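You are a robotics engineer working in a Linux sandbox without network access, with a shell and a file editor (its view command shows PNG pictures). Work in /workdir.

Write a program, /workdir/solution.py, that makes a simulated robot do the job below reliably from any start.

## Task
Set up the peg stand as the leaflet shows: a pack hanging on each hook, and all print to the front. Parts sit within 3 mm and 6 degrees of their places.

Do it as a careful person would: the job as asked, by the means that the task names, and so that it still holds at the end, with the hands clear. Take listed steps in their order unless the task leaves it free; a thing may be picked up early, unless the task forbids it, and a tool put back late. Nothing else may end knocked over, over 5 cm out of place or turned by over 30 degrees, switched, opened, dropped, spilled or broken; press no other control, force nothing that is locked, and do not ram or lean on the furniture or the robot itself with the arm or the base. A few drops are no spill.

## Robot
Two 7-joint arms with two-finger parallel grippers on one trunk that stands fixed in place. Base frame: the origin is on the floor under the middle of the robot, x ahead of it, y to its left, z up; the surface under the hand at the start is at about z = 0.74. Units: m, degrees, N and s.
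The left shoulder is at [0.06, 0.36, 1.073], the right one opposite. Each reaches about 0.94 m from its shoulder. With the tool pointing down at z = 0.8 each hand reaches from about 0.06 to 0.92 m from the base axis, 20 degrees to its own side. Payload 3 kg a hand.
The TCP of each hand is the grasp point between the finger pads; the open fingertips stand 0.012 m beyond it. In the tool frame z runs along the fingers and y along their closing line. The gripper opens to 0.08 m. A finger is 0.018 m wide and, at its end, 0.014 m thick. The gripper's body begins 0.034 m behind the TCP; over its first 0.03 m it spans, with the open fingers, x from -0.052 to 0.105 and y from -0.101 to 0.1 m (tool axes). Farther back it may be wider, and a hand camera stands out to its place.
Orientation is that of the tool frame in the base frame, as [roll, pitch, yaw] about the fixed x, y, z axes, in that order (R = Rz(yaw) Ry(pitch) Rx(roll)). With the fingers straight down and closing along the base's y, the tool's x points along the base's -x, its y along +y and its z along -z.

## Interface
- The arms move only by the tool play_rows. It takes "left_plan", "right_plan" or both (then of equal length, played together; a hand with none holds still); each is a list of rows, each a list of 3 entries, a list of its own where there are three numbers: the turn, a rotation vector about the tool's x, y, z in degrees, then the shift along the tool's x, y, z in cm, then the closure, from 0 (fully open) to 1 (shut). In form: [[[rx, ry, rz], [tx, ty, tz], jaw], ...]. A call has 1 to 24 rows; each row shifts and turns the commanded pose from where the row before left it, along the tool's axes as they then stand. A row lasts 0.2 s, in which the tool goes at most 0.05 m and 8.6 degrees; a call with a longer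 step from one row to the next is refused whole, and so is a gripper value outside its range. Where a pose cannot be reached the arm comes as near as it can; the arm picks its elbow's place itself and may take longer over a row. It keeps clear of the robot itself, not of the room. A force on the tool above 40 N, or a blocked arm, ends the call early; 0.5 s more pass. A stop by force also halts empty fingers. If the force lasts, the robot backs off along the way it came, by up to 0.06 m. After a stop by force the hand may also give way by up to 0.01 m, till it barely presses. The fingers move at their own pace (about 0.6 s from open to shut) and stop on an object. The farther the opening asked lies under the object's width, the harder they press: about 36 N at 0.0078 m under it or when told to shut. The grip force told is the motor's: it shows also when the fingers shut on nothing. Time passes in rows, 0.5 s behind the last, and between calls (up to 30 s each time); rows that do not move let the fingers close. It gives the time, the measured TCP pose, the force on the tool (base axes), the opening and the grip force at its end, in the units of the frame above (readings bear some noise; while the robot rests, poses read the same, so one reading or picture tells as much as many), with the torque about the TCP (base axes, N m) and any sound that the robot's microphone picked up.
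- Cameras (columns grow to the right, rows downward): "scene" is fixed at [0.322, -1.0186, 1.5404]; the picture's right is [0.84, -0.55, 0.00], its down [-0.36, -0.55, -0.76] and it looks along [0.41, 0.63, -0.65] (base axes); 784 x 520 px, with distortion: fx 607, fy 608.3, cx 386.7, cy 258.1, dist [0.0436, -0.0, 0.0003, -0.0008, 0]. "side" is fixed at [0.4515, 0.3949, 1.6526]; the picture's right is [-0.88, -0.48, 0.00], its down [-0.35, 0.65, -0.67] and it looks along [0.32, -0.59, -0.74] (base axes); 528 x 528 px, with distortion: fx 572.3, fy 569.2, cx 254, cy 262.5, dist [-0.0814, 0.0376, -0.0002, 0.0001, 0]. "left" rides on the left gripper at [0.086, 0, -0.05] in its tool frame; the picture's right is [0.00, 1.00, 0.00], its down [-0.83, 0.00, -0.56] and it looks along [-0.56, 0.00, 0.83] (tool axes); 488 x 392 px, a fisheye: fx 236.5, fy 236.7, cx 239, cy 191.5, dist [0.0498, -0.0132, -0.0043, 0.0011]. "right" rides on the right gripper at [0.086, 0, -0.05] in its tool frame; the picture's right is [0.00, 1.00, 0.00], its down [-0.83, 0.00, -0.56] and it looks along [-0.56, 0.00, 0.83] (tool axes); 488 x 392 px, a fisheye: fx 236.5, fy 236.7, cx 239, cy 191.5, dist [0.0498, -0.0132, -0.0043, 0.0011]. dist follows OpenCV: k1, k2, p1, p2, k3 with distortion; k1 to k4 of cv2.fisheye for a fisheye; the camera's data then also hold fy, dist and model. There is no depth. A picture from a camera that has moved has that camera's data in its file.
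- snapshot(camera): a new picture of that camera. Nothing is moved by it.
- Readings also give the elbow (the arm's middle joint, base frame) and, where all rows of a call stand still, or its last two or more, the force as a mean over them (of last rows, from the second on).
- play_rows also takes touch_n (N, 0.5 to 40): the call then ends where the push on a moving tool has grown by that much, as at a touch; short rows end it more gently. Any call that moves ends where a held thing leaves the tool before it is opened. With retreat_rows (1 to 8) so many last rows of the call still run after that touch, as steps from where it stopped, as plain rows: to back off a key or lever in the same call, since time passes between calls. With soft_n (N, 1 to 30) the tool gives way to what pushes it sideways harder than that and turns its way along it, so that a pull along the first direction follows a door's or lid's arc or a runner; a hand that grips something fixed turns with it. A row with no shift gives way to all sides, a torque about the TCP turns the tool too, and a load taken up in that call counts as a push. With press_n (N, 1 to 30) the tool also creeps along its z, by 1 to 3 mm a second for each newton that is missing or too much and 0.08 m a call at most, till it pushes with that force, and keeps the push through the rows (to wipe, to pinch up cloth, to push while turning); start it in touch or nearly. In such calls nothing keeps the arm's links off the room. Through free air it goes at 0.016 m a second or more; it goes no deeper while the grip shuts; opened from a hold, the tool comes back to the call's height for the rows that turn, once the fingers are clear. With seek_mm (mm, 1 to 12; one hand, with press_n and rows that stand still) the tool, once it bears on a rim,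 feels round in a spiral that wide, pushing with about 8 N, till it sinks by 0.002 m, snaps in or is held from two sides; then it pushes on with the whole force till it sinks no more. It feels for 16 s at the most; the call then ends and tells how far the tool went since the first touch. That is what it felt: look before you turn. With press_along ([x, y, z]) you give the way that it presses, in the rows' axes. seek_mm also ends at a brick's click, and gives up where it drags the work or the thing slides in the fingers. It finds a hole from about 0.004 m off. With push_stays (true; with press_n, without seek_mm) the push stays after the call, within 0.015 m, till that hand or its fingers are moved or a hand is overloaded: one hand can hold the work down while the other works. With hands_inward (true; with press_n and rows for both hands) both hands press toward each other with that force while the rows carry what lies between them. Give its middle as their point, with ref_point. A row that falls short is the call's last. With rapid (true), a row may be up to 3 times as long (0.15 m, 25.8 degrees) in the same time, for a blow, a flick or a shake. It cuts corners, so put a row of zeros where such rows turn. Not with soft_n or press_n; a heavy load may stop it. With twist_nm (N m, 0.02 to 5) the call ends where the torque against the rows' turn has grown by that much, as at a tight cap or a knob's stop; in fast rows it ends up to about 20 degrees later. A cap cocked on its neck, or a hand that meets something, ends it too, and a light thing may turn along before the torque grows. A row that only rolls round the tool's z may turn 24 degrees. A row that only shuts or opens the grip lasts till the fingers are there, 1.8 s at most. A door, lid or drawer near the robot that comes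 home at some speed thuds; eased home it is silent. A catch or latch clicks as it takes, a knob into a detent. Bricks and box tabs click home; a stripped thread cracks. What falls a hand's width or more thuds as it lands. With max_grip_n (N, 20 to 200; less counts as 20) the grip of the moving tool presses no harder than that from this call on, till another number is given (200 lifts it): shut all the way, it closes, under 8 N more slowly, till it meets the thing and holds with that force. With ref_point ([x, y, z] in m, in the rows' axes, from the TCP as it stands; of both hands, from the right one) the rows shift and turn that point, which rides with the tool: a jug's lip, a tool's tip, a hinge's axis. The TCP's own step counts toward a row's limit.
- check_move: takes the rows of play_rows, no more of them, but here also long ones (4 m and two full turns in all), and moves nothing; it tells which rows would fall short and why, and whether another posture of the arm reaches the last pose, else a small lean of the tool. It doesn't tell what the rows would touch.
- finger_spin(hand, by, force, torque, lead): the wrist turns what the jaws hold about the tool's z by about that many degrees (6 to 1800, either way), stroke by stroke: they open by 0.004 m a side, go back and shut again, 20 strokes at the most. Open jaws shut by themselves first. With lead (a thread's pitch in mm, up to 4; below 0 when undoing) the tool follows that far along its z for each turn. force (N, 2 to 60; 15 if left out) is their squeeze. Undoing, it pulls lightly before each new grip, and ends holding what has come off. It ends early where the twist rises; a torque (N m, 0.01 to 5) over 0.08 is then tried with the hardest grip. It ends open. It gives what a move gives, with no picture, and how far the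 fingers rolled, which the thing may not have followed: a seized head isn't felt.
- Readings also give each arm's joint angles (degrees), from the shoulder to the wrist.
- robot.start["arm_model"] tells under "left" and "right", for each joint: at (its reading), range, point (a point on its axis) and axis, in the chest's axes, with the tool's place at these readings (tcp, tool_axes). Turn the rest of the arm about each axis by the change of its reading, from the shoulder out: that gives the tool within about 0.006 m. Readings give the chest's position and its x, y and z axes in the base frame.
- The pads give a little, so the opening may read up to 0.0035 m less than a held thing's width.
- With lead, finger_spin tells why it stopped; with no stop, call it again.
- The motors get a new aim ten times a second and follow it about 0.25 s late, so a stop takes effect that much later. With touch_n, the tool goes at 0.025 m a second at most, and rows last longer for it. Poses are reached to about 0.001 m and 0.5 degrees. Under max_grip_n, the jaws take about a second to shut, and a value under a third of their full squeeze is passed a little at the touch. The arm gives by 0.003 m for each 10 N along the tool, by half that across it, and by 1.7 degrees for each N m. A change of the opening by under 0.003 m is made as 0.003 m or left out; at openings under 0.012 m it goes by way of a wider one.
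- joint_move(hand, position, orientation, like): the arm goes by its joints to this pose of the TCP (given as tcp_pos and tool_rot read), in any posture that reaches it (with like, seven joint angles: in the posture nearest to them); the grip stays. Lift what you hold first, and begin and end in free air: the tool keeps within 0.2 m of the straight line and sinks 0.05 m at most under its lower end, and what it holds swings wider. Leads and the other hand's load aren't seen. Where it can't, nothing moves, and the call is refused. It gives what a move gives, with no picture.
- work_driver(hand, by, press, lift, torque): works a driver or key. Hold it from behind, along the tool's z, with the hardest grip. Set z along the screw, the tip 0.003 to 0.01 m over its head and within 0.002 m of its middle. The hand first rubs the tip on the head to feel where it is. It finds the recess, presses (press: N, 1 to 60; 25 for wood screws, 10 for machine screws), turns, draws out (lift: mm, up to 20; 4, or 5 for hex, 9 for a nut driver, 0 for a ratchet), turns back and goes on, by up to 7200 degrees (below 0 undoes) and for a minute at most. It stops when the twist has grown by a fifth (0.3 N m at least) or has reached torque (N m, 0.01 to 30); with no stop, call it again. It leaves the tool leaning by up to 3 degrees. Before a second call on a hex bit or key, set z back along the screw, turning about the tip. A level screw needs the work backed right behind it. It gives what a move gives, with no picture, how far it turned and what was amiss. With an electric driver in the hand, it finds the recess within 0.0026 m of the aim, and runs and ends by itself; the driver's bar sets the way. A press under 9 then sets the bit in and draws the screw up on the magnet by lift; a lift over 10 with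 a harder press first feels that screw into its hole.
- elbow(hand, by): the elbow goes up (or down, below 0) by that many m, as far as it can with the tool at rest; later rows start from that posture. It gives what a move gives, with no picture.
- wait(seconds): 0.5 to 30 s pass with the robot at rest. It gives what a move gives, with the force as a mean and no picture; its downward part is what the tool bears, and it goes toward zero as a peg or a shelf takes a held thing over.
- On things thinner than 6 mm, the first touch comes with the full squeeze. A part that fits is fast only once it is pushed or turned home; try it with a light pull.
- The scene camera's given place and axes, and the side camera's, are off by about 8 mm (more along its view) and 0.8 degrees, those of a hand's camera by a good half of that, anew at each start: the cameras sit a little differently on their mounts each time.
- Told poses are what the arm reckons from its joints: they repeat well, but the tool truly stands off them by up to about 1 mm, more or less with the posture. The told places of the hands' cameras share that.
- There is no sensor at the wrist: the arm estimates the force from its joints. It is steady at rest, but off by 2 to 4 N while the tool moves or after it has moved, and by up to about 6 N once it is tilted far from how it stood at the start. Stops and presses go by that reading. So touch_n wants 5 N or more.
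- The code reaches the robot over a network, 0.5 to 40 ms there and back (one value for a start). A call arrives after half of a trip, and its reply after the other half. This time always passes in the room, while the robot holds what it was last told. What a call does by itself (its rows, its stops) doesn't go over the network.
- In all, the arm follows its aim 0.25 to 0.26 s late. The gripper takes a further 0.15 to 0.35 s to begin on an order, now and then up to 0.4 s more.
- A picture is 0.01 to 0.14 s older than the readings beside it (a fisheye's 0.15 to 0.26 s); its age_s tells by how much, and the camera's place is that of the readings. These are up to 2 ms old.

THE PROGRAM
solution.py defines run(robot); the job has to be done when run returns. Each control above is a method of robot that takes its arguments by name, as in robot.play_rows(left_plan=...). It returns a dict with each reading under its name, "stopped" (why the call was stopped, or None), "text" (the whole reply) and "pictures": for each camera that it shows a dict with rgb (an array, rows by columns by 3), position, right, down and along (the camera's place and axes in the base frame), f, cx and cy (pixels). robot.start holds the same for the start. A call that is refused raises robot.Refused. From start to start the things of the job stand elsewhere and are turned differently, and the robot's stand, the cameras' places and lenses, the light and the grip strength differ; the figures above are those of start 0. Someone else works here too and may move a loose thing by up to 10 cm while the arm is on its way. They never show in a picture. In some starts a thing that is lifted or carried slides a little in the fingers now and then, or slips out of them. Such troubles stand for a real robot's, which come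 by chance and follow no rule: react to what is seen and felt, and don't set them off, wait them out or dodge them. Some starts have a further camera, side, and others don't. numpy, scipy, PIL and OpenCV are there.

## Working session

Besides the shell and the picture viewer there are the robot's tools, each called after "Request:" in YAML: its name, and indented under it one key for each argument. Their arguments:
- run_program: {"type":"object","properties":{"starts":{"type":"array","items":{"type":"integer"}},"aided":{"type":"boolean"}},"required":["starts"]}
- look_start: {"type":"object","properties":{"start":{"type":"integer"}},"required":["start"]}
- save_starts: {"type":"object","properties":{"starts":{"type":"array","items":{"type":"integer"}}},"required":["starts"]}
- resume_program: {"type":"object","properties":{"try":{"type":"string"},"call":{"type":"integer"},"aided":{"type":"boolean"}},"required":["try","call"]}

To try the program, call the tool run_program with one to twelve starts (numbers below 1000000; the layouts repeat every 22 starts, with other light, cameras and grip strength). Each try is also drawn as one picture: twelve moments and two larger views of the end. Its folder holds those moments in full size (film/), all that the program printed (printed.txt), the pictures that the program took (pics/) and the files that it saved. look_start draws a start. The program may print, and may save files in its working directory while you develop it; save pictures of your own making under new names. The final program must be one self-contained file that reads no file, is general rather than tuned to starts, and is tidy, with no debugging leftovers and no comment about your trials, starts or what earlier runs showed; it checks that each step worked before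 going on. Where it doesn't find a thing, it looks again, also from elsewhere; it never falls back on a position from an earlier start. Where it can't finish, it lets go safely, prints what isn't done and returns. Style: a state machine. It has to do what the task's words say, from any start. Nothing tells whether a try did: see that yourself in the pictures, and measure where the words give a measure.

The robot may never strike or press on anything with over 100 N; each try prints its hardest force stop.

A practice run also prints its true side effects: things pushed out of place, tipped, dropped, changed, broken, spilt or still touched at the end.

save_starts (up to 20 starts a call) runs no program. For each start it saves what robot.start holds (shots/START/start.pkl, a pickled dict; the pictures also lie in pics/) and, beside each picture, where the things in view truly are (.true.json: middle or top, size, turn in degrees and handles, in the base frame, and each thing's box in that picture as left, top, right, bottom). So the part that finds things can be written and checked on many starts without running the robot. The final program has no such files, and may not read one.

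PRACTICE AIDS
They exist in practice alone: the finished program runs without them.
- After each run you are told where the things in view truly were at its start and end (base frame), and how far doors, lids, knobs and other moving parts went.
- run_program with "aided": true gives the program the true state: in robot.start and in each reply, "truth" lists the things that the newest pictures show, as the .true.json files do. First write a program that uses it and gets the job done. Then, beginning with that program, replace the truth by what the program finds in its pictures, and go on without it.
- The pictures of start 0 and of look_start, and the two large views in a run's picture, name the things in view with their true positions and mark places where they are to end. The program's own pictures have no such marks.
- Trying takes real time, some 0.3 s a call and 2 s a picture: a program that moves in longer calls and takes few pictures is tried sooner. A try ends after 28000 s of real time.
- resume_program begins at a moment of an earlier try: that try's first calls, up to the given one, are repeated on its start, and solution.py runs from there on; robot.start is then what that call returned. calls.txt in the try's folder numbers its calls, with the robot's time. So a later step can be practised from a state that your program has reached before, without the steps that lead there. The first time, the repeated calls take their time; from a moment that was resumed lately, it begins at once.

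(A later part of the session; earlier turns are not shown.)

```bash
cd /workdir && cat src/e_scene.py src/d_arm.py
```

```text
# ---------------------------------------------------------------- the room as it is known

STILL = spread_of(8, 0.6, 0.3, 6)
FREE = spread_of(4, 4, 5, 5)
SURE = spread_of(2, 0.6, 0.15, 0.7)
ASTRAY = spread_of(45, 0, 0, 10)
CONVINCING = 0.6
OVER_FRAME = box((-110, 30), 150, (BASE_TOP, 280))
UNDER_BAR = box((-90, 40), 128, (0, 110))

Fit = namedtuple("Fit", "merit pose edges_met", defaults=[0])


class Scene:
    """All things, where they are, and where they are to go."""

    def __init__(self):
        self.table = None
        self.frame, self.leaflet = Thing("frame", FRAME), Thing("leaflet", LEAFLET)
        self.header, self.holder, self.rack = Thing("header", HEADER), Thing("holder", HOLDER), Thing("rack", RACK)
        self.hooks = [Thing("hook", HOOK) for _ in range(3)]
        self.packs = [Thing(f"{colour} pack", PACKS[colour]) for colour in ("red", "blue", "yellow")]
        self.things = [self.frame, self.leaflet, self.holder, self.rack, self.header] + self.packs + self.hooks
        self.parts = self.hooks + self.packs + [self.header]

    def known(self, *but):
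        return [thing for thing in self.things if thing.pose is not None and thing not in but]

    def obstacles(self, *but):
        """The table, whatever may stand beside it, and the known things."""
        corners = self.table.layers(np.zeros(1))[0][[0, -1], [0, -1]] / MM
        (near, right, top), (far, left, _) = corners
        room = [box((near, far), (right, left), (0, top)), box((0, far), (left + 120, left + 500), (0, 2000))]
        return Boxes.join(room + [thing.solid for thing in self.known(*but)])

    def hook_place(self, slot):
        """Slots count from the left."""
        return self.frame.pose @ shift(0, (1 - slot) * HOOK_PITCH, BAR_TOP)

    def pack_place(self, slot):
        """A pack hangs square to its prong, which sags a little."""
        hook = self.hook_in(slot)
        side = (inverse(self.frame.pose) @ hook.pose)[1, 3] / MM if hook else (1 - slot) * HOOK_PITCH
        middle = shift(-PACK_AHEAD, side, BAR_TOP - PRONG_DROP - 0.6 - HANG_HEIGHT + PACK_HEIGHT / 2)
        return self.frame.pose @ middle @ about(Y, -PRONG_SAG) @ shift(0, 0, -PACK_HEIGHT / 2)

    def header_place(self):
        return self.frame.pose @ shift(0, 0, SLOT_FLOOR)

    def rack_places(self, pitches):
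        seats = [self.rack.pose @ shift(0, k * RACK_PITCH, RACK_TOP) for k in pitches]
        return [seat @ about(Z, yaw) for seat in seats for yaw in (0, 180)]

    def hook_in(self, slot):
        return next((hook for hook in self.hooks if is_near(hook, self.hook_place(slot), 3, 6) and not hook.carrier), None)

    def is_over_frame(self, thing):
        return thing in self.parts and OVER_FRAME.at(self.frame.pose).contain(thing.middle[None])[0]

    def hanging_slot(self, thing):
        """The slot on whose prong a pack is threaded, if any."""
        if thing in self.packs:
            for slot in range(3):
                x, y, z = (inverse(self.hook_place(slot)) @ thing.pose @ shift(0, 0, HOLE_MIDDLE))[:3, 3] / MM
                if -PRONG_REACH - 2 < x < 0 and abs(y) < 10 and abs(z + PRONG_DROP) < 12:
                    return slot
        return None

    def measure(self, priors, views, reach=4, calibrate=False):
        """Fit things to pictures. The frame may have been moved, and what it bears goes along with it."""
        frame, before = self.frame, self.frame.pose
        borne = [thing for thing in self.known(*priors) if self.is_over_frame(thing) and not thing.carrier]
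        if frame in priors:
            frame.pose = self.settled(frame)
        met = fit_edges(priors, views, self.known(), reach, calibrate)
        if met.get(frame, 1) < 0.4:
            self.follow(frame, views, ASTRAY)
        for thing in borne:
            thing.pose = frame.pose @ inverse(before) @ thing.pose
        return met

    def settled(self, thing):
        """The thing's pose put right on what it rests on; None if it is far from any rest."""
        rests = [moved(rest, Z * TABLE_Z) for rest in thing.shape.rests]
        if thing in self.parts:
            if self.is_over_frame(thing):
                rests = [moved(rest, Z * BASE_TOP * MM) for rest in rests]
            if thing not in self.packs:
                rests.append(pose(place=Z * (TABLE_Z + (HOLDER_FLOOR if thing is self.header else RACK_TOP) * MM)))
        rests = np.array(rests)
        tilts = swing(rests[:, 2, :3] @ thing.pose[:3, :3].T, Z)
        level = nudged(thing.pose, np.hstack([0 * tilts, tilts]), thing.middle)
        drops = rests[:, 2, 3] - level[:, 2, 3]
        misfit = np.hypot(length(tilts) / (15 * DEG), drops / (9 * MM)) + 9 * (rests[:, 2, :3] @ thing.pose[2, :3] < 0)
        best = misfit.argmin()
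        return moved(level[best], Z * drops[best]) if misfit[best] < 1 or thing not in self.parts else None

    def _polish(self, thing, evidence, start, reach, may_flip=True):
        """The edge fit from a start, with its merit; one that rests properly is preferred to a free one."""
        thing.pose = start
        if thing.carrier:
            trials = [(thing.carrier.clamped(start), thing.carrier.slack, 0.3)]
        else:
            trials = [(self.settled(thing), STILL, 0.15)] + [(start, FREE, 0)] * (thing in self.parts)
        results = []
        for thing.pose, freedom, bonus in trials:
            if thing.pose is not None:
                met = fit_edges({thing: freedom}, evidence.views, self.known(), reach)[thing]
                found = evidence.facing(thing.pose) if may_flip else thing.pose
                results.append(Fit(met + evidence.support(found) + bonus, found, met))
        return max(results, key=lambda fit: fit.merit)

    def follow(self, thing, views, spread):
        """Measure a thing that is about where it was; tell whether it is really there."""
        evidence, before = Evidence(thing.shape, views, self.known(thing), self.table), thing.pose
        options = 4 if thing in self.parts else 8, not (thing.carrier or self.is_over_frame(thing))
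        best = self._polish(thing, evidence, before, *options)
        if thing is self.header:
            spread = block_diag(np.eye(3) - np.outer(before[:3, 1], before[:3, 1]), np.eye(3)) @ spread
        if best.edges_met < 0.8:
            far = self._polish(thing, evidence, evidence.climb(before[None], spread, tries=60)[0], *options)
            if far.merit > 1.12 * best.merit + 0.02 and (not thing.carrier or thing.carrier.may_hold(far.pose)):
                best = far
        offset = evidence.header_offset(best.pose) if thing is self.header else 0
        if abs(offset) > 3:
            best = self._polish(thing, evidence, best.pose @ shift(0, offset, 0), *options)
        thing.pose = best.pose if best.merit > CONVINCING else before
        return best.merit > CONVINCING

    def drop_missing(self, views):
        """Forget the places of loose things that are no longer there; tell whether there were any."""
        missing = [thing for thing in self.known(self.frame, self.holder, self.rack) if not thing.carrier
                   and self.is_missing(thing, views) and not self.follow(thing, views, STILL)]
        for thing in missing:
            thing.lose()
        return bool(missing)

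    def update(self, views):
        """Search the pictures for all things that are not known, or no longer where they were."""
        self.drop_missing(views)
        for thing in self.things:
            if thing is self.holder and thing.pose is None:
                self.find_full_holder(views)
            if thing.pose is None:
                self.find(thing, views)

    def find_full_holder(self, views):
        """The header and its holder hide much of each other, so they are first looked for as one."""
        both = Thing("full holder", FULL_HOLDER)
        if self.header.pose is None and self.find(both, views):
            self.holder.pose, self.header.pose = both.pose, both.pose @ shift(0, 0, HOLDER_FLOOR)

    def is_in_sight(self, thing, views):
        """Whether some picture shows a good part of the thing."""
        seen, whole = (np.array([Evidence(thing.shape, [view], others).weigh(thing.pose[None])[1][0] for view in views])
                       for others in (self.known(thing), []))
        return (seen > np.maximum(0.3 * whole, 300)).any()

    def is_missing(self, thing, views):
        """Whether the thing's place is well in sight and plainly doesn't show it."""
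        (score,), (seen,) = Evidence(thing.shape, views, self.known(thing)).weigh(thing.pose[None])
        return seen > 250 and score < -0.5 * seen

    def likely_poses(self, thing):
        """Seats in which the thing may be, apart from standing or lying somewhere."""
        seats = [] if thing.last_pose is None else [thing.last_pose]
        if thing in self.hooks and self.rack.pose is not None:
            seats += self.rack_places(np.linspace(-1.3, 1.3, 27))
        if thing is self.header and self.holder.pose is not None:
            seats.append(self.holder.pose @ shift(0, 0, HOLDER_FLOOR))
        if self.frame.pose is not None:
            if thing in self.hooks:
                seats += [self.frame.pose @ shift(0, y, BAR_TOP) for y in np.arange(-119, 120, 8.5)]
            if thing in self.packs:
                seats += [self.pack_place(slot) @ shift(x, 0, 0) for slot in range(3) for x in (-15, 0, 15)]
            if thing is self.header:
                seats.append(self.header_place())
        return np.array(seats).reshape(-1, 4, 4)

    def find(self, thing, views):
        """Search the pictures for a thing in any pose; tell whether it was found."""
        shape, others = thing.shape, self.known(thing)
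        evidence = Evidence(shape, views, others, self.table, doubt=0.05)
        tumbles = len(shape.rests) > 1
        bands = [([0.008, 0.025, 0.045], 4), ([0.07, 0.11, 0.16], 1)] if tumbles else [([0.005, shape.middle[2]], 3)]
        places = np.concatenate([evidence.peaks(self.table.layers(np.array(heights)), count) for heights, count in bands])
        floors = (TABLE_Z, TABLE_Z + BASE_TOP * MM) if tumbles else (TABLE_Z,)
        guesses = [resting_poses(shape, places, floors), self.likely_poses(thing)]
        reach = shape.radius / MM / 5
        best = self._refine(thing, evidence, np.concatenate(guesses),
                            spread_of(reach, 2, 4, 8) if tumbles else spread_of(reach, 0, 0, 8))
        if tumbles and best.merit < 1.2 and len(places):
            turns = pose(Rotation.random(1200, random_state=1).as_matrix())
            anyhow = np.concatenate([moved(turns, place - transform(turns, shape.middle[None])[:, 0]) for place in places])
            best = max(best, self._refine(thing, evidence, anyhow, spread_of(reach, reach, 10, 10)), key=lambda fit: fit.merit)
        thing.pose = best.pose if best.merit > CONVINCING else None
        return thing.pose is not None

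    def _refine(self, thing, evidence, guesses, spread):
        """The best fit that comes of some guesses and neither floats nor lies inside something else."""
        others, results = self.obstacles(thing), [Fit(0, None)]

        def gaps(poses):
            return abs(thing.shape.solid.at(poses).clearance(others))

        if thing in self.parts and len(guesses):
            guesses = guesses[gaps(guesses) < 12 * MM]
        if len(guesses):
            climbed = evidence.climb(evidence.best(guesses, 10), spread, stride=2)
            scores = evidence.weigh(climbed)[0]
            for candidate, score in zip(climbed[:4], scores):
                if score > max(0.6 * scores.max(), 70):
                    fit = self._polish(thing, evidence, candidate, 3 if thing in self.parts else 8)
                    if thing not in self.parts or gaps(fit.pose)[0] < 4.5 * MM:
                        results.append(Fit(fit.merit * (score / scores.max()) ** 0.5, fit.pose))
        return max(results, key=lambda fit: fit.merit)


def is_near(thing, place, millimetres, degrees):
    return (thing.pose is not None and angle_between(thing.pose, place) < degrees
            and length(thing.middle - transform(place, thing.shape.middle[None])[0]) < millimetres * MM)


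# ---------------------------------------------------------------- arms

class Trouble(Exception):
    """A step didn't go as planned."""


DOWN = pose(np.diag([-1.0, 1.0, -1.0]))
FULL_OPENING = 0.08


def tool(place, yaw=0, tilt=0):
    """The hand pointing down, its fingers swung by tilt towards the direction yaw."""
    return moved(about(Z, yaw) @ about(Y, -tilt) @ DOWN, np.array(place, float))


def backed(hand, distance):
    return hand @ pose(place=[0, 0, -distance])


class Kinematics:
    """The arm's joints, for telling beforehand which poses it reaches with ease."""

    def __init__(self, model, chest):
        self.zero, self.limits = np.array(model["at"]) * DEG, np.array(model["range"]) * DEG
        self.points = transform(chest, np.array(model["point"]))
        self.axes = unit(np.array(model["axis"]) @ chest[:3, :3].T)
        self.hand = chest @ pose(turn(turn_vector(np.array(model["tool_axes"]).T)), model["tcp"])
        self.shoulder = self.points[0]
        self.span = length(self.points[3] - self.shoulder) + length(self.points[5] - self.points[3])
        self.cross = np.cross(np.eye(3), self.axes[:, None])

    def forward(self, joints):
        """The hand's poses, and a point on and the direction of each joint's axis."""
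        rotation, place = np.tile(np.eye(3), (len(joints), 1, 1)), np.zeros((len(joints), 3))
        points, axes = [], []
        for angle, point, axis, cross in zip((joints - self.zero).T[..., None, None], self.points, self.axes, self.cross):
            points.append(rotation @ point + place)
            axes.append(rotation @ axis)
            rotation = rotation @ (np.eye(3) + np.sin(angle) * cross + (1 - np.cos(angle)) * cross @ cross)
            place = points[-1] - rotation @ point
        return pose(rotation, place) @ self.hand, np.stack(points, 1), np.stack(axes, 1)

    def may_reach(self, hands):
        return length(hands[..., :3, 3] - 0.207 * hands[..., :3, 2] - self.shoulder) < self.span + 0.09

    def _first_guess(self, hands):
        wrist = hands[:, :3, 3] - 0.207 * hands[:, :3, 2] - self.shoulder
        joints = np.tile(np.array([0, 15, 0, 100, 0, 65, 0]) * DEG, (len(hands), 1))
        joints[:, 0] = np.arctan2(wrist[:, 1], wrist[:, 0])
        guess, _, axes = self.forward(joints)
        upright = turn(swing(hands[:, :3, 2], guess[:, :3, 2])) @ hands[:, :3, :3]
        joints[:, 6] = (turn_vector(upright @ np.swapaxes(guess[:, :3, :3], 1, 2)) * axes[:, 6]).sum(1)
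        return joints

    def solve(self, hands, seeds=None):
        """Joint angles with the elbow up, and how awkward each pose is (infinite: out of reach)."""
        joints = self._first_guess(hands) if seeds is None else seeds.copy()
        freedom = np.array([1, 1, 0.3, 1, 1, 1, 1])
        for _ in range(26):
            now, points, axes = self.forward(joints)
            error = np.hstack([hands[:, :3, 3] - now[:, :3, 3], 0.3 * turn_vector(hands @ inverse(now))])
            columns = np.concatenate([np.cross(axes, now[:, None, :3, 3] - points), 0.3 * axes], -1) * freedom[:, None]
            damping = 0.2 * np.minimum(length(error), 0.08) + 1e-5
            normal = np.swapaxes(columns, 1, 2) @ columns + np.eye(6) * damping[:, None, None]
            step = (columns @ np.linalg.solve(normal, error[..., None]))[..., 0] * freedom
            joints += step / np.maximum(abs(step).max(1, keepdims=True) / 0.4, 1)
            joints[:, :6] = np.clip(joints[:, :6], self.limits[:6, 0], self.limits[:6, 1])
            joints[:, 3] = np.maximum(joints[:, 3], 24 * DEG)
        if seeds is None:
            joints[:, 6] = (joints[:, 6] - self.limits[6].mean() + math.pi) % (2 * math.pi) + self.limits[6].mean() - math.pi
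        spare_reach = self.span - length(points[:, 5] - self.shoulder)
        spare_turn = np.minimum(joints - self.limits[:, 0], self.limits[:, 1] - joints).min(1) / DEG
        strain = (ramp(spare_reach, 0.03, 0) + ramp(spare_reach, 0.008, 0) + ramp(spare_turn, 25, 5) + 0.7 * ramp(joints[:, 5] / DEG, 20, 0)
                  + 0.7 * ramp(abs(joints[:, 4]) / DEG, 60, 120))
        return joints, np.where((length(error) < 0.5 * MM) & (spare_reach > 1.5 * MM) & (spare_turn > 5), strain, np.inf)

    def limbs(self, joints):
        """Boxes round the forearm and the wrist."""
        _, points, axes = self.forward(joints)
        wrist, across = points[:, 5], axes[:, 5]
        offset = points[:, 6] - wrist
        offset = unit(offset - (offset * axes[:, 6]).sum(1, keepdims=True) * axes[:, 6])
        frames = [pose(np.stack([way, across, np.cross(way, across)], -1), wrist + way * ahead)
                  for way, ahead in ((axes[:, 4], -0.16), (offset, 0.044))]
        return Boxes(np.stack(frames, 1), np.array([[0.21, 0.1, 0.055], [0.09, 0.06, 0.06]]))


class Arm:
    """One arm: its readings, its moves, its camera and what it holds."""

    def __init__(self, robot, side):
        start = robot.start
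        self.robot, self.side = robot, side
        self.kinematics = Kinematics(start["arm_model"][side], pose(np.array(start["chest axes"]).T, start["chest position"]))
        self.held = self.grasp = self.grip = None
        self.camera = self.other = None
        self.read(start)
        self.aim, self.closure = self.pose, 0.0

    def read(self, reply):
        rotation = Rotation.from_euler("xyz", reply[self.side + "_tool_rot"], degrees=True).as_matrix()
        self.pose = pose(rotation, reply[self.side + "_tcp_pos"])
        self.joints = np.array(reply[self.side + "_joint angles"]) * DEG
        self.width = reply[self.side + "_gripper_width"]
        self.force = np.array(reply[self.side + "_contact_force"])
        if self.held:
            self.held.pose = self.pose @ self.grip

    @property
    def solid(self):
        limbs = self.kinematics.limbs(self.joints[None])
        return Boxes.join([hand_boxes(self.width).at(self.pose), Boxes(limbs.poses[0], limbs.halves)])

    def hold(self, thing):
        """Note that the thing, where it is now, rides with this hand."""
        self.held, self.grip, thing.carrier = thing, inverse(self.pose) @ thing.pose, self

    def clamped(self, frame):
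        """The nearest pose of the held thing that lies flat between the pads."""
        meant, closing, tcp = frame @ self.grasp.pose, self.pose[:3, 1], self.pose[:3, 3]
        flat = nudged(frame, np.r_[0, 0, 0, swing(meant[:3, 1], closing)], tcp)
        return moved(flat, closing * (closing @ (tcp - (flat @ self.grasp.pose)[:3, 3])))

    def may_hold(self, frame):
        """Whether the held thing can have slid to this pose."""
        return length((frame @ inverse(self.grip))[:3, 3] - self.pose[:3, 3]) < 12 * MM

    @property
    def slack(self):
        """How far the held thing may have moved: it slides down between the pads and turns there."""
        closing, lever = self.pose[:3, 1], self.held.middle - self.pose[:3, 3]
        slides = [np.r_[(Z - closing * closing[2]) * 4 * MM, 0, 0, 0], np.r_[np.cross(closing, lever), closing] * 3 * DEG]
        return np.linalg.cholesky(sum(np.outer(slide, slide) for slide in slides) + spread_of(0.4, 0.4, 0.3, 0.3) ** 2)

    def carrying(self, thing_poses):
        """The hand's poses that put the held thing at those poses."""
        return thing_poses @ inverse(self.grip)

    def _play(self, rows, **options):
        reply = self.robot.play_rows(**{self.side + "_plan": rows}, **options)
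        self.read(reply)
        if reply["stopped"]:
            self.aim = self.pose
        if self.held and ("left the tool" in (reply["stopped"] or "") or self.width < self.grasp.least_width):
            thing = self.held
            self.let_go()
            if not thing.carrier:
                thing.lose()
            raise Trouble(f"the {thing.name} slipped out of the fingers")
        return reply["stopped"]

    def _still_row(self):
        return [[0, 0, 0], [0, 0, 0], self.closure]

    def _rows(self, hands, step, corners):
        rows, last = [], self.aim
        for hand in hands:
            rotation, offset = turn_vector(inverse(last) @ hand), hand[:3, 3] - last[:3, 3]
            count = math.ceil(max(length(offset) / step, length(rotation) / min(8 * DEG, 5 * step), 1e-6))
            for k in range(count):
                axes = last[:3, :3] @ turn(rotation * k / count)
                rows.append([(rotation / count / DEG).tolist(), (offset @ axes / count * 100).tolist(), self.closure])
            if corners:
                rows.append(self._still_row())
            last = hand
        return rows

    def feel(self, hands, step=0.004, touch=8):
        """Go slowly through these poses till a touch; tell whether there was one."""
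        rows = self._rows(hands, step, corners=False)
        for first in range(0, len(rows), 24):
            if self._play(rows[first:first + 24], touch_n=touch):
                return True
        self.aim = hands[-1]
        return False

    def push(self, hands, step=0.01, corners=True):
        """Go through these poses, also against a light contact."""
        rows = self._rows(hands, step, corners)
        for first in range(0, len(rows), 24):
            stopped = self._play(rows[first:first + 24])
            if stopped:
                raise Trouble(f"the {self.side} arm was stopped: {stopped}")
        self.aim = hands[-1]

    def move(self, hands, step=0.01, corners=True):
        """Go through these poses in free air, and see that the last one is reached."""
        goal = hands[-1]
        for _ in range(3):
            self.push(hands, step, corners)
            error = self.pose[:3, 3] - goal[:3, 3]
            if length(error) < 2 * MM and angle_between(self.pose, goal) < 0.8:
                self.aim = nudged(goal, 0.35 * np.r_[error, turn_vector(self.pose @ inverse(goal))], goal[:3, 3])
                return
            self.aim, hands = self.pose, [goal]
            if length(error) > 0.03 or angle_between(self.pose, goal) > 10:
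                break
        if length(error) > 4 * MM or angle_between(self.pose, goal) > 2:
            raise Trouble(f"the {self.side} arm fell short of a pose")

    def jaws(self, width, **options):
        self.closure = float(np.clip(1 - width / FULL_OPENING, 0, 1))
        self._play([self._still_row()] * 3, **options)

    def let_go(self):
        thing, self.held = self.held, None
        thing.carrier = self.other if self.other.held is thing else None
        self.jaws(self.grasp.opening)

    def straighten(self):
        """Bring the elbow back over the arm where it has swung far round. The hand must be in free air."""
        if abs(self.joints[2]) > 40 * DEG:
            (joints,), _ = self.kinematics.solve(self.pose[None])
            angles = Rotation.from_matrix(self.pose[:3, :3]).as_euler("xyz", degrees=True)
            self.read(self.robot.joint_move(hand=self.side, position=self.pose[:3, 3].tolist(), orientation=angles.tolist(),
                                            like=(joints / DEG).tolist()))
            self.aim = self.pose

    def look(self):
        """A picture from the hand's camera, once the hand has come to rest."""
        self._play([self._still_row()])
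        picture = self.robot.snapshot(camera=self.side)["pictures"][self.side]
        self.camera = self.camera or Camera(picture, self.pose)
        return View(self.camera, picture["rgb"], self.pose, Boxes.join([finger_boxes(self.width).at(self.pose), self.other.solid]))
```

```bash
cd /workdir && cat src/f_planner.py
```

```text
# ---------------------------------------------------------------- grasps

class Grasp(namedtuple("Grasp", "pose width opening cost rough", defaults=[False])):
    """The hand in the thing's axes, the thing's width there, and the jaws' opening before and after."""

    @property
    def least_width(self):
        """Jaws that shut further than this have lost the thing."""
        return 0.5 * MM if self.rough else max(0.3 * self.width, self.width - 12 * MM)


def grasps_of(shape, closing, width, opening, spots, cost=0.0):
    """Grasps that close along an axis, from (TCP in mm, turn of the hand from above about that axis)."""
    first = Z if closing is not Z else -X
    pad = np.array(list(itertools.product(np.linspace(-8, 8, 9), (-1, 1), np.linspace(-9, 11.5, 11))))
    found = []
    for (place, angle), roll in itertools.product(spots, (1, -1)):
        way = -turn(closing * angle * DEG) @ first
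        hand = pose(np.column_stack([np.cross(roll * closing, way), roll * closing, way]), np.array(place) * MM)
        touching = shape.blocks.contain(transform(hand, pad * [1, width / 2 - 0.3, 1] * MM)).mean()
        if touching > 0.04 and hand_boxes((width + 3) * MM).at(hand).clearance(shape.solid)[0] > 0.3 * MM:
            found.append(Grasp(hand, width * MM, opening * MM, cost + 1.2 * ramp(touching, 0.35, 0.04)))
    return found


def leaning(x, y, z, degrees, back, axis):
    """A spot for grasps_of whose TCP lies so many mm short of the point x, y, z."""
    return np.array([x, y, z]) + back * turn(axis * degrees * DEG) @ Z, degrees


def cornered(height, degrees, axis):
    """A spot for grasps_of that puts the fingers' lowest corner at this height on the z axis."""
    corner = turn(axis * degrees * DEG) @ (FINGERTIP * Z - FINGER_HALF * np.sign(degrees) * np.cross(axis, Z))
    return height * Z + corner, degrees


def hook_grasps():
    tilts = (0, 10, -10, 20, -20, 30, -30, 40, -40, 50, -50, 60, -60)
    all_round = np.arange(-180, 180, 22.5)
    by_tab = [cornered(6.5, tilt, X) for tilt in tilts]
    by_half_tab = [(place + np.sign(tilt) * aside * -Y, tilt) for place, tilt in by_tab if abs(tilt) > 25 for aside in (4, 8)]
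    return (grasps_of(HOOK, Y, 20, 34, [cornered(8.8, tilt, Y) for tilt in tilts])
            + grasps_of(HOOK, X, 6.6, 22, by_tab + by_half_tab)
            + grasps_of(HOOK, Y, 20, 32, [leaning(0, 0, z, tilt, back, Y) for z, back in ((-10, 7), (-10, 12), (10, 9))
                                          for tilt in all_round if abs(tilt) > 30], 0.3)
            + grasps_of(HOOK, X, 14.6, 26, [leaning(0, 0, -6, tilt, back, X) for back in (7, 14)
                                            for tilt in all_round if 30 < abs(tilt) < 160], 0.3)
            + grasps_of(HOOK, Z, 49.5, 61, [leaning(-2.5, 0, -5, tilt, back, Z) for back in (7, 13)
                                            for tilt in all_round if abs(tilt) < 140], 0.8))


def pack_grasps(shape):
    broad = [leaning(x * np.sign(tilt), 0, z, tilt, 7, Y) for tilt in (0, 7, -7, 15, -15, -22, 30, -30, -38, 45, -45, 60, -60, 75, -75)
             for x, z in ((3, 75), (0, 73), (3, 60), (3, 42))]
    broad += [leaning(x * np.sign(tilt), 0, z, tilt, 7, Y) for tilt in (90, -90, 112, -112, 135, -135, 155, -155)
              for x, z in ((3, 65), (3, 42), (8, 42), (3, 16))]
    narrow = [leaning(0, -y * np.sign(tilt), z, tilt, 7, X) for tilt in (0, 22, -22, 45, -45, 65, -65, 90, -90, 115, -115, 140, -140)
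              for y, z in ((0, 70), (10, 62), (10, 42), (10, 18)) if z > 20 or abs(tilt) > 80]
    return grasps_of(shape, Y, 45.2, 61, broad) + grasps_of(shape, X, 19.4, 36, narrow, 0.1)


def header_grasps():
    top = [((0, y, HEADER_HEIGHT - 6 + max(abs(tilt) - 22, 0) / 5), tilt)
           for y in (0, 25, -25, 50, -50, -70, 126, -126) for tilt in (0, 12, -12, 22, -22, 32, -32, 42, -42, 50)]
    ends = [((0, side * 130, 35), -side * tilt) for side in (1, -1) for tilt in (60, 90, 120)]
    bottom = [((0, y, 6), 180 + tilt) for y in (100, -100) for tilt in (0, 30, -30)]
    flat = [((side * 10.6, y, 35), 90 + 90 * side) for side in (1, -1) for y in (75, -75, 105, -105)]
    pinches = grasps_of(HEADER, X, 4, 30, top) + grasps_of(HEADER, X, 4, 30, ends + bottom, 0.5)
    faces_middle = [grasp.pose[1, 0] * grasp.pose[1, 3] > -0.05 for grasp in pinches]
    return ([grasp._replace(cost=grasp.cost + 8 * abs(grasp.pose[1, 3]) + (not seen)) for grasp, seen in zip(pinches, faces_middle)]
            + grasps_of(HEADER, Z, HEADER_HEIGHT, 80, flat))


def rough_grasps(thing):
    """Pinches of whatever part is in reach. They fix nothing of the thing's pose, and only serve to shift it."""
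    points = transform(thing.pose, np.concatenate([thing.shape.points[::3], thing.shape.edge_points[::3]]))
    spots = [points[0]]
    for _ in range(24):
        spots.append(points[length(points[:, None] - spots).min(1).argmax()])
    turns = np.array([tool((0, 0, 0), yaw, tilt) for yaw in range(0, 360, 15) for tilt in (-55, -45, -30, -15, 0, 15, 26, 34, 44, 55)])
    hands = np.concatenate([moved(turns, spot - 4 * MM * turns[:, :3, 2]) for spot in spots])
    tips = hands[:, 2, 3] + (FINGERTIP * hands[:, 2, 2] - FINGER_HALF * abs(hands[:, 2, 0])) * MM
    hands[:, 2, 3] += np.maximum(max(thing.solid.lowest(), TABLE_Z) + 2 * MM - tips, 0)
    found = []
    for hand in hands:
        x, y, z = transform(inverse(hand), points).T / MM
        pinched = (abs(x) < FINGER_HALF) & (abs(z - 1) < FINGERTIP - 1)
        if pinched.any():
            low, high = y[pinched].min(), y[pinched].max()
            margin = np.minimum(FINGER_HALF - abs(x), FINGERTIP - z)
            hold = min(margin[pinched & (y < low + 1.5)].max(), margin[pinched & (y > high - 1.5)].max())
            hand = hand @ shift(0, (low + high) / 2, 0)
            opening = min(15 * math.ceil((high - low + 16) / 15), 80)
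            cost = 3 * ramp(hold, 7, 2) + 20 * length(hand[:3, 3] - thing.middle)
            if hold > 2 and high - low < 72:
                found.append(Grasp(inverse(thing.pose) @ hand, (high - low) * MM, opening * MM, cost, rough=True))
    return found


def leant(hands, lean):
    """Hand poses turned about their own TCP."""
    return pose(lean @ hands[..., :3, :3], hands[..., :3, 3])


# ---------------------------------------------------------------- planning

# way: the thing's poses from where it rests to where it is free; lean: how far the hand is askew to it
Site = namedtuple("Site", "kind way cost lean", defaults=[np.eye(3)])
Step = namedtuple("Step", "site arm grasp")

STAND_OFF = 0.06
LIFT = 42
SAFE_HEIGHT = TABLE_Z + 0.14
REGRASP_COST = 3.0
STEEPEST = 77


def crowding(gap, wanted, least):
    return np.where(gap > least, ramp(gap, wanted, 0) ** 2 + 5 * ramp(gap, least + 4 * MM, least) ** 2, np.inf)


def lifted(frame, *heights):
    return [frame] + [moved(frame, Z * height * MM) for height in heights]


def threading(hanging, depth=PACK_AHEAD):
    """A pack's poses from hanging that far in front of the bar, along the prong and over its tip."""
    rise = HANG_HEIGHT - HOLE_MIDDLE
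    return [hanging] + [hanging @ shift(depth - ahead, 0, rise + up)
                        for ahead, up in ((depth, 0), (max(depth, 54), 0), (PRONG_REACH, 2.9), (PRONG_REACH + 14, 2.9))]


class Planner:
    """Chooses grasps, places to change them, paths and places to look from."""

    def __init__(self, scene, arms):
        self.scene, self.arms = scene, arms
        self.grasps = {HOOK: hook_grasps(), HEADER: header_grasps()}
        self.grasps.update(dict.fromkeys(PACKS.values(), pack_grasps(PACKS["red"])))
        self.shunned = []

    # ---- sites

    def way_out(self, thing):
        """The thing's poses till it is free: off its prong, out from under the bar, or just up."""
        frame, slot = self.scene.frame.pose, self.scene.hanging_slot(thing)
        if slot is not None:
            depth = -(inverse(frame) @ thing.pose)[0, 3] / MM
            return [thing.pose] + threading(self.scene.pack_place(slot) @ shift(PACK_AHEAD - depth, 0, 0), depth)[1:]
        if not UNDER_BAR.at(frame).contain(thing.middle[None])[0]:
            return lifted(thing.pose, LIFT)
        ahead = transform(inverse(frame) @ thing.pose, thing.shape.corners)[:, 0].max() + (PRONG_REACH + 15) * MM
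        way = lifted(thing.pose, 5)
        return way + lifted(moved(way[1], -ahead * frame[:3, 0]), LIFT / 2)

    def goals(self, thing, slot):
        scene = self.scene
        if thing in scene.hooks:
            return [Site("bar", lifted(scene.hook_place(slot), LIFT + 6), 0.0)]
        if thing in scene.packs and not scene.hook_in(slot):
            return self.set_downs(thing, thing.shape.rests[:1])
        if thing in scene.packs:
            return [Site("prong", threading(scene.pack_place(slot)), 0.0)]
        return [Site("posts", lifted(scene.header_place() @ about(Y, -pitch), 22, 38), 0.4 * pitch) for pitch in (0, 1, 2)]

    def origins(self, thing):
        """Where the thing is now. A hand that is short of reach or room may take it a little askew."""
        way = self.way_out(thing)
        if thing is self.scene.header:
            leans = [(thing.pose[:3, 1], angle) for angle in (3, 6, 9, 11, 13, 15) if thing.pose[2, 2] > 0.9]
        else:
            leans = [(axis, 9) for axis in (X, Y) if thing.middle[2] < TABLE_Z + 0.06 and thing in self.scene.packs]
        return [Site("origin", way, 0.0)] + [Site("origin", way, 0.25 * angle, turn(side * axis * angle * DEG))
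                                             for axis, angle in leans for side in (1, -1)]

    def free_spots(self, thing, count):
        """Roomy spots on the table, near the thing and the robot, and not near each other."""
        spots = self.scene.table.layers(np.zeros(1))[0, ::5, ::5].reshape(-1, 3)
        spots = spots[self.scene.table.margin(spots) > 0.085]
        solids = Boxes.join(other.solid for other in self.scene.known(thing))
        room = length(np.maximum(abs(solids.local(spots + 0.04 * Z)) - solids.halves[:, None], 0)).min(0)
        stretch = np.min([length(spots - arm.kinematics.shoulder) for arm in self.arms], axis=0)
        cost = (3 * ramp(room, 0.13, 0.03) + 2 * ramp(stretch, 0.66, 0.85) + 1.5 * length(spots - thing.middle)
                + ramp(self.scene.table.margin(spots), 0.14, 0.085) / 2)
        chosen = []
        for k in np.argsort(cost):
            if len(chosen) < count and all(length(spots[k] - spot) > 0.1 for spot, _ in chosen):
                chosen.append((spots[k], cost[k]))
        return chosen

    def set_downs(self, thing, rests, count=3):
        scene, sites = self.scene, []
        for spot, cost in self.free_spots(thing, count):
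            sites += [Site("table", lifted(place, LIFT), cost / 2)
                      for place in resting_poses(thing.shape, [spot], rests=rests, step=30)]
        if thing in scene.hooks and scene.rack.pose is not None:
            sites += [Site("rack", lifted(place, LIFT), 0.5) for place in scene.rack_places((-1, 0, 1))]
        solids = Boxes.join(other.solid for other in scene.known(thing) if other is not scene.rack)
        return [site for site in sites if thing.shape.solid.at(site.way[0]).clearance(solids)[0] > 0.015]

    def lay_downs(self, arm):
        """The best free places on the table for the held thing, tilted as it is now."""
        thing = arm.held
        height = thing.middle[2] - self.moving_parts(arm).at(arm.pose).lowest() + 2 * MM
        turns = about(Z, np.arange(0, 360, 45)) @ moved(thing.pose, -thing.middle)
        sites = [Site("table", lifted(place, LIFT), cost) for spot, cost in self.free_spots(thing, 5)
                 for place in moved(turns, spot + height * Z)]
        costs = self.costs_as_held(arm, sites)
        return [sites[k] for k in np.argsort(costs)[:5] if np.isfinite(costs[k])]

    def hand_overs(self, thing, upright):
        """Poses in the air over the table's near edge, between the arms."""
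        near = self.scene.table.layers(np.zeros(1))[0, 0, 0, 0]
        turns = about(Z, [0]) if upright else np.array([
            about(Z, yaw) @ about(Y, pitch) @ about(X, roll)
            for yaw in (0, 90, 180, 270) for pitch, roll in [(p, 0) for p in range(0, 360, 45)] + [(0, r) for r in (45, 90, -45, -90)]])
        places = [(near + x, y, TABLE_Z + z) for x, y, z in ((0.12, 0.03, 0.12), (0.12, 0.1, 0.2), (0.1, 0.0, 0.3))]
        poses = np.concatenate([moved(turns, place - transform(turns, thing.shape.middle[None])[:, 0]) for place in places])
        roomy = thing.shape.solid.at(poses).clearance(self.scene.obstacles(thing)) > 0.025
        return [Site("hand-over", [frame], 3 * (frame[2, 3] - TABLE_Z) + 0.5 * (1 - frame[2, 2])) for frame in poses[roomy]]

    # ---- costs

    def costs(self, arm, sites, grasps, obstacles):
        """For each site and grasp what speaks against it; infinite where it can't be done."""
        grips = np.array([grasp.pose for grasp in grasps])
        ways = np.array([[site.way[0], site.way[len(site.way) // 2], site.way[-1]] for site in sites])
        leans = np.array([site.lean for site in sites])
        hands = leant(ways[:, None] @ grips[None, :, None], leans[:, None, None]).reshape(-1, 3, 4, 4)
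        hands = np.concatenate([hands, backed(hands[:, :1], STAND_OFF / 2), backed(hands[:, :1], STAND_OFF)], 1)
        which = np.tile(np.arange(len(grasps)), len(sites))
        tilt = np.arccos(np.clip(-hands[:, 0, 2, 2], -1, 1)) / DEG
        sight = unit(-np.array([0.086, 0, -0.05])) @ hands[:, 0, 2, :3].T
        cost = np.where(arm.kinematics.may_reach(hands).all(1) & (tilt < STEEPEST), 0.3 * (tilt / 45) ** 2 + ramp(tilt, 60, STEEPEST)
                        + 0.6 * (1 + sight), np.inf)
        for opening in {grasp.opening for grasp in grasps}:
            for part, wanted, least, weight in ((finger_boxes(opening), 0.006, 0.5 * MM, 0.4), (HAND_BODY, 0.02, -2 * MM, 1.2)):
                live = np.nonzero(np.isfinite(cost) & (np.array([grasp.opening for grasp in grasps])[which] == opening))[0]
                gap = part.at(hands[live].reshape(-1, 4, 4)).clearance(obstacles, wanted)
                cost[live] += weight * crowding(gap.reshape(-1, 5).min(1), wanted, least)
        for k in (0, 2, 4):
            live = np.nonzero(np.isfinite(cost))[0]
            if len(live):
                joints, strain = arm.kinematics.solve(hands[live, k])
                gap = arm.kinematics.limbs(joints).clearance(obstacles)
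                cost[live] += (strain + crowding(gap, 0.015, -4 * MM)) * (1 if k == 0 else 0.25)
        for shy_arm, hand in self.shunned:
            if shy_arm is arm:
                cost += 2 * ((length(hands[:, 0, :3, 3] - hand[:3, 3]) < 0.02) & (angle_between(hands[:, 0], hand) < 18))
        return cost.reshape(len(sites), -1) + np.array([site.cost for site in sites])[:, None]

    def costs_as_held(self, arm, sites):
        """What speaks against putting the held thing at each site, as it now sits in the hand."""
        grasp = arm.grasp._replace(pose=inverse(arm.grip))
        return self.costs(arm, sites, [grasp], self.scene.obstacles(arm.held))[:, 0]

    def shun(self, thing, step):
        """Make the hand poses of a failed step dearer, so that another way is tried."""
        if step.site.kind in ("origin", "hand-over"):
            self.shunned.append((step.arm, leant(step.site.way[0] @ step.grasp.pose, step.site.lean)))
        if step.site.kind != "origin" and thing.carrier:
            self.shunned.append((thing.carrier, thing.carrier.carrying(step.site.way[0])))

    @staticmethod
    def hands_clash(grasp, grasps):
        """Which grasps of the second hand would come too near a first hand with this grasp."""
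        first = Boxes.join(hand_boxes(grasp.opening).at(backed(grasp.pose, back)) for back in (0, 0.03))
        poses = np.array([hand_boxes(other.opening).at(backed(other.pose, back)).poses for other in grasps for back in (0, 0.03)])
        gap = Boxes(poses, hand_boxes(0).halves).clearance(first).reshape(-1, 2).min(1)
        return np.where(gap > 0.005, ramp(gap, 0.03, 0), np.inf)

    # ---- the order of grasps

    def route(self, thing, goals):
        """The cheapest steps that bring a thing to one of the goals; each names the grasp taken there."""
        carrier = thing.carrier
        grasps = list(self.grasps[thing.shape])
        obstacles = self.scene.obstacles(thing)
        if carrier:
            grasps.append(carrier.grasp._replace(pose=inverse(carrier.grip)))
        own = np.array([grasp.cost for grasp in grasps])
        fit = np.array([0.0 if self.suits_goal(thing, grasp) else np.inf for grasp in grasps])
        finish = {arm: self.costs(arm, goals, grasps, obstacles) + fit for arm in self.arms}
        if carrier:
            own[-1] = np.inf
            reached = {(carrier, len(grasps) - 1): (0.0, [])}
        else:
            origins = self.origins(thing)
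            reached = {(arm, g): (costs.min() + own[g], [Step(origins[costs.argmin()], arm, grasps[g])])
                       for arm in self.arms for g, costs in enumerate(self.costs(arm, origins, grasps, obstacles).T)
                       if np.isfinite(costs.min())}
        stops, best, fresh = [], (np.inf, None), reached
        for depth in range(5):
            for (arm, g), (cost, steps) in fresh.items():
                goal = finish[arm][:, g].argmin()
                if cost + finish[arm][goal, g] < best[0]:
                    best = cost + finish[arm][goal, g], steps + [Step(goals[goal], arm, None)]
            least = min((cost for cost, _ in (reached if depth < 2 else fresh).values()), default=np.inf)
            if best[0] <= least + (1 + (depth == 1)) * REGRASP_COST + 2:
                break
            if depth < 2:
                sites = self.stops(thing, plain=depth == 0)
                if sites:
                    costs = {arm: self.costs(arm, sites, grasps, obstacles) for arm in self.arms}
                    stops += [(site, {arm: costs[arm][s] for arm in self.arms}) for s, site in enumerate(sites)]
            fresh = {state: way for state, way in self.extend(reached, stops, grasps, own).items()
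                     if way[0] < reached.get(state, (np.inf,))[0]}
            reached = reached | fresh
        return best[1]

    def shifting(self, thing):
        """The step, as a route, that takes a thing which no planned grasp suits, to lay it down in the open."""
        site, grasps, options = self.origins(thing)[0], rough_grasps(thing), []
        for arm in self.arms if grasps else ():
            costs = self.costs(arm, [site], grasps, self.scene.obstacles(thing))[0]
            options += [(cost + grasp.cost, Step(site, arm, grasp)) for cost, grasp in zip(costs, grasps) if np.isfinite(cost)]
        for _, step in sorted(options, key=lambda option: option[0]):
            hands = np.array([backed(step.grasp.pose, back) for back in (0, 0.01, 0.025)])
            if hand_boxes(step.grasp.opening).at(hands).clearance(thing.shape.solid).min() > 2.5 * MM:
                return [step]
        return None

    def suits_goal(self, thing, grasp):
        """The header is only put in from a grip at its middle, which keeps it level."""
        return thing is not self.scene.header or abs(grasp.pose[1, 3]) < 0.08 and abs(grasp.pose[0, 1]) > 0.99

    def stops(self, thing, plain):
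        """Where the grasp can be changed: the plain ways, or the further ones."""
        if thing in self.scene.packs:
            return self.set_downs(thing, thing.shape.rests[:1]) if plain else self.set_downs(thing, thing.shape.rests[1:], 1)
        if thing is self.scene.header:
            upright = abs(thing.pose[2, 2]) > 0.9
            return self.hand_overs(thing, upright) if plain or upright else []
        return self.set_downs(thing, thing.shape.rests[2:], 1) if plain else self.hand_overs(thing, False)

    def extend(self, reached, stops, grasps, own):
        """All grasps that can be had by one more change, each with its cheapest steps."""
        further, clashes = {}, {}
        for site, costs in stops:
            arrivals = sorted(((cost + costs[arm][g], arm.side, g, arm, steps) for (arm, g), (cost, steps) in reached.items()
                               if np.isfinite(costs[arm][g])), key=lambda arrival: arrival[:3])
            for cost, _, g, arm, steps in arrivals[:12 if site.kind == "hand-over" else 1]:
                options = {taker: costs[taker] + own + cost + REGRASP_COST for taker in self.arms}
                if site.kind == "hand-over":
                    if g not in clashes:
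                        clashes[g] = self.hands_clash(grasps[g], grasps)
                    options = {arm.other: options[arm.other] + clashes[g]}
                for taker, totals in options.items():
                    for h in np.nonzero(np.isfinite(totals))[0]:
                        if totals[h] < further.get((taker, h), (np.inf,))[0]:
                            further[taker, h] = totals[h], steps + [Step(site, taker, grasps[h])]
        return further

    # ---- paths

    def moving_parts(self, arm):
        parts = [hand_boxes(arm.width)]
        return Boxes.join(parts + ([arm.held.shape.solid.at(arm.grip)] if arm.held else []))

    def surroundings(self, arm):
        return Boxes.join([self.scene.obstacles(arm.held), arm.other.solid])

    @staticmethod
    def corner_sets(start, goal, shoulder):
        """Lists of corners between two places: short and low ones first, then random ones."""
        sets = [[]]
        for rise, style in itertools.product((0, 0.03, 0.07, 0.12, 0.18, 0.25), range(5)):
            a, b = (np.r_[end[:2], max(start[2], goal[2]) + rise] for end in (start, goal))
            inward = [end + unit((shoulder - end) * [1, 1, 0]) * 0.06 * (style - 2) for end in (a, b)]
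            sets.append([[a, b], [a, np.r_[a[0], b[1:]], b], [a, np.r_[b[0], a[1:]], b], inward, inward][style])
        sets.sort(key=lambda corners: length(np.diff([start] + corners + [goal], axis=0)).sum())
        random = np.random.default_rng(0)
        return sets + [[end + random.normal(size=3) * [0.07, 0.1, 0.07] + [-0.05, 0, 0.1] for end in (start, goal)]
                       for _ in range(120)]

    def path(self, arm, goal):
        """Hand poses, close together, that lead to the goal clear of everything; None if there are none."""
        kinematics, start = arm.kinematics, arm.pose
        (end_joints,), _ = kinematics.solve(goal[None])
        parts, obstacles = self.moving_parts(arm), self.surroundings(arm)
        ends_turn = turn_vector(np.array([start, goal]) @ inverse(kinematics.forward(np.array([arm.joints, end_joints]))[0]))
        turning = max(angle_between(start, goal) * DEG, abs(end_joints - arm.joints)[6]) * 0.12
        for corners in self.corner_sets(start[:3, 3], goal[:3, 3], kinematics.shoulder):
            places = np.array([start[:3, 3]] + corners + [goal[:3, 3]])
            legs = length(np.diff(places, axis=0)) + 1e-6
            shares = legs * ([0] + [1] * (len(legs) - 2) + [0] if corners else [1])
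            shares /= shares.sum()
            counts = np.ceil(np.maximum(legs, shares * turning) / 0.015).astype(int) * ((legs > MM) | (shares > 0))
            along = np.concatenate([[0]] + [k + np.arange(1, n + 1) / n for k, n in enumerate(counts) if n])
            points = np.column_stack([np.interp(along, range(len(places)), column) for column in places.T])
            share = np.interp(along, range(len(places)), np.r_[0, np.cumsum(shares)])[:, None]
            seeds = arm.joints + share * (end_joints - arm.joints)
            hands = pose(turn(ends_turn[0] + share * (ends_turn[1] - ends_turn[0]))
                         @ kinematics.forward(seeds)[0][:, :3, :3], points)
            gone = np.interp(along, range(len(places)), np.r_[0, np.cumsum(np.maximum(legs, shares * turning))])
            from_ends = np.array([gone, gone[-1] - gone])
            if self.keeps_gap(parts.at(hands).clearance(obstacles), 0.018, from_ends) and self.stays_over_table(arm, hands):
                joints, strain = kinematics.solve(hands, seeds)
                if ((np.isfinite(strain) | (from_ends.min(0) < 0.03)).all()
                        and self.keeps_gap(kinematics.limbs(joints).clearance(self.scene.obstacles(arm.held)), 0, from_ends)):
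                    stops = (along % 1 == 0) | (np.arange(len(along)) % 2 == 0)
                    return list(hands[stops][1:])
        return None

    @staticmethod
    def keeps_gap(gaps, wanted, from_ends):
        """Whether the gaps along a path are as wanted; near an end, the gap that it has there will do."""
        at_ends = gaps[[0, -1], None] - 2 * MM + 0.18 * np.maximum(from_ends - 0.02, 0)
        return (gaps >= np.minimum(wanted, at_ends.min(0))).all()

    def stays_over_table(self, arm, hands):
        if not arm.held:
            return True
        margins = self.scene.table.margin(transform(hands @ arm.grip, arm.held.shape.middle[None])[:, 0])
        return margins.min() >= min(0.08, margins[0] - 0.01, margins[-1] - 0.01)

    # ---- places to look from

    def viewpoints(self, arm, points, distance, preference):
        """Hand poses that see these points, best first; preference costs the directions towards the camera."""
        middle = points.mean(0)
        turns = np.array([tool((0, 0, 0), yaw, tilt) for yaw in range(0, 360, 20) for tilt in (-30, -10, 10, 28)])
        cameras = turns @ arm.camera.mount
        hands = np.concatenate([moved(turns, middle - cameras[:, :3, 2] * distance * scale - cameras[:, :3, 3])
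                                for scale in (1, 1.35)])
        eyes = (hands @ arm.camera.mount)[:, :3, 3]
        obstacles = self.surroundings(arm)
        cost = arm.kinematics.solve(hands)[1] + preference(unit(eyes - middle)) + length(eyes - middle) / distance
        cost += 0.8 * length(hands[:, :3, 3] - arm.pose[:3, 3]) + angle_between(hands, arm.pose) / 400
        cost[(self.moving_parts(arm).at(hands).clearance(obstacles) < 0.035) | (hands[:, 2, 3] < SAFE_HEIGHT)] = np.inf
        for k in np.nonzero(np.isfinite(cost))[0]:
            cost[k] += 3 * (obstacles.entry(eyes[k], points - eyes[k]) < 0.85).mean()
        return [hands[k] for k in np.argsort(cost)[:6] if np.isfinite(cost[k])]
```

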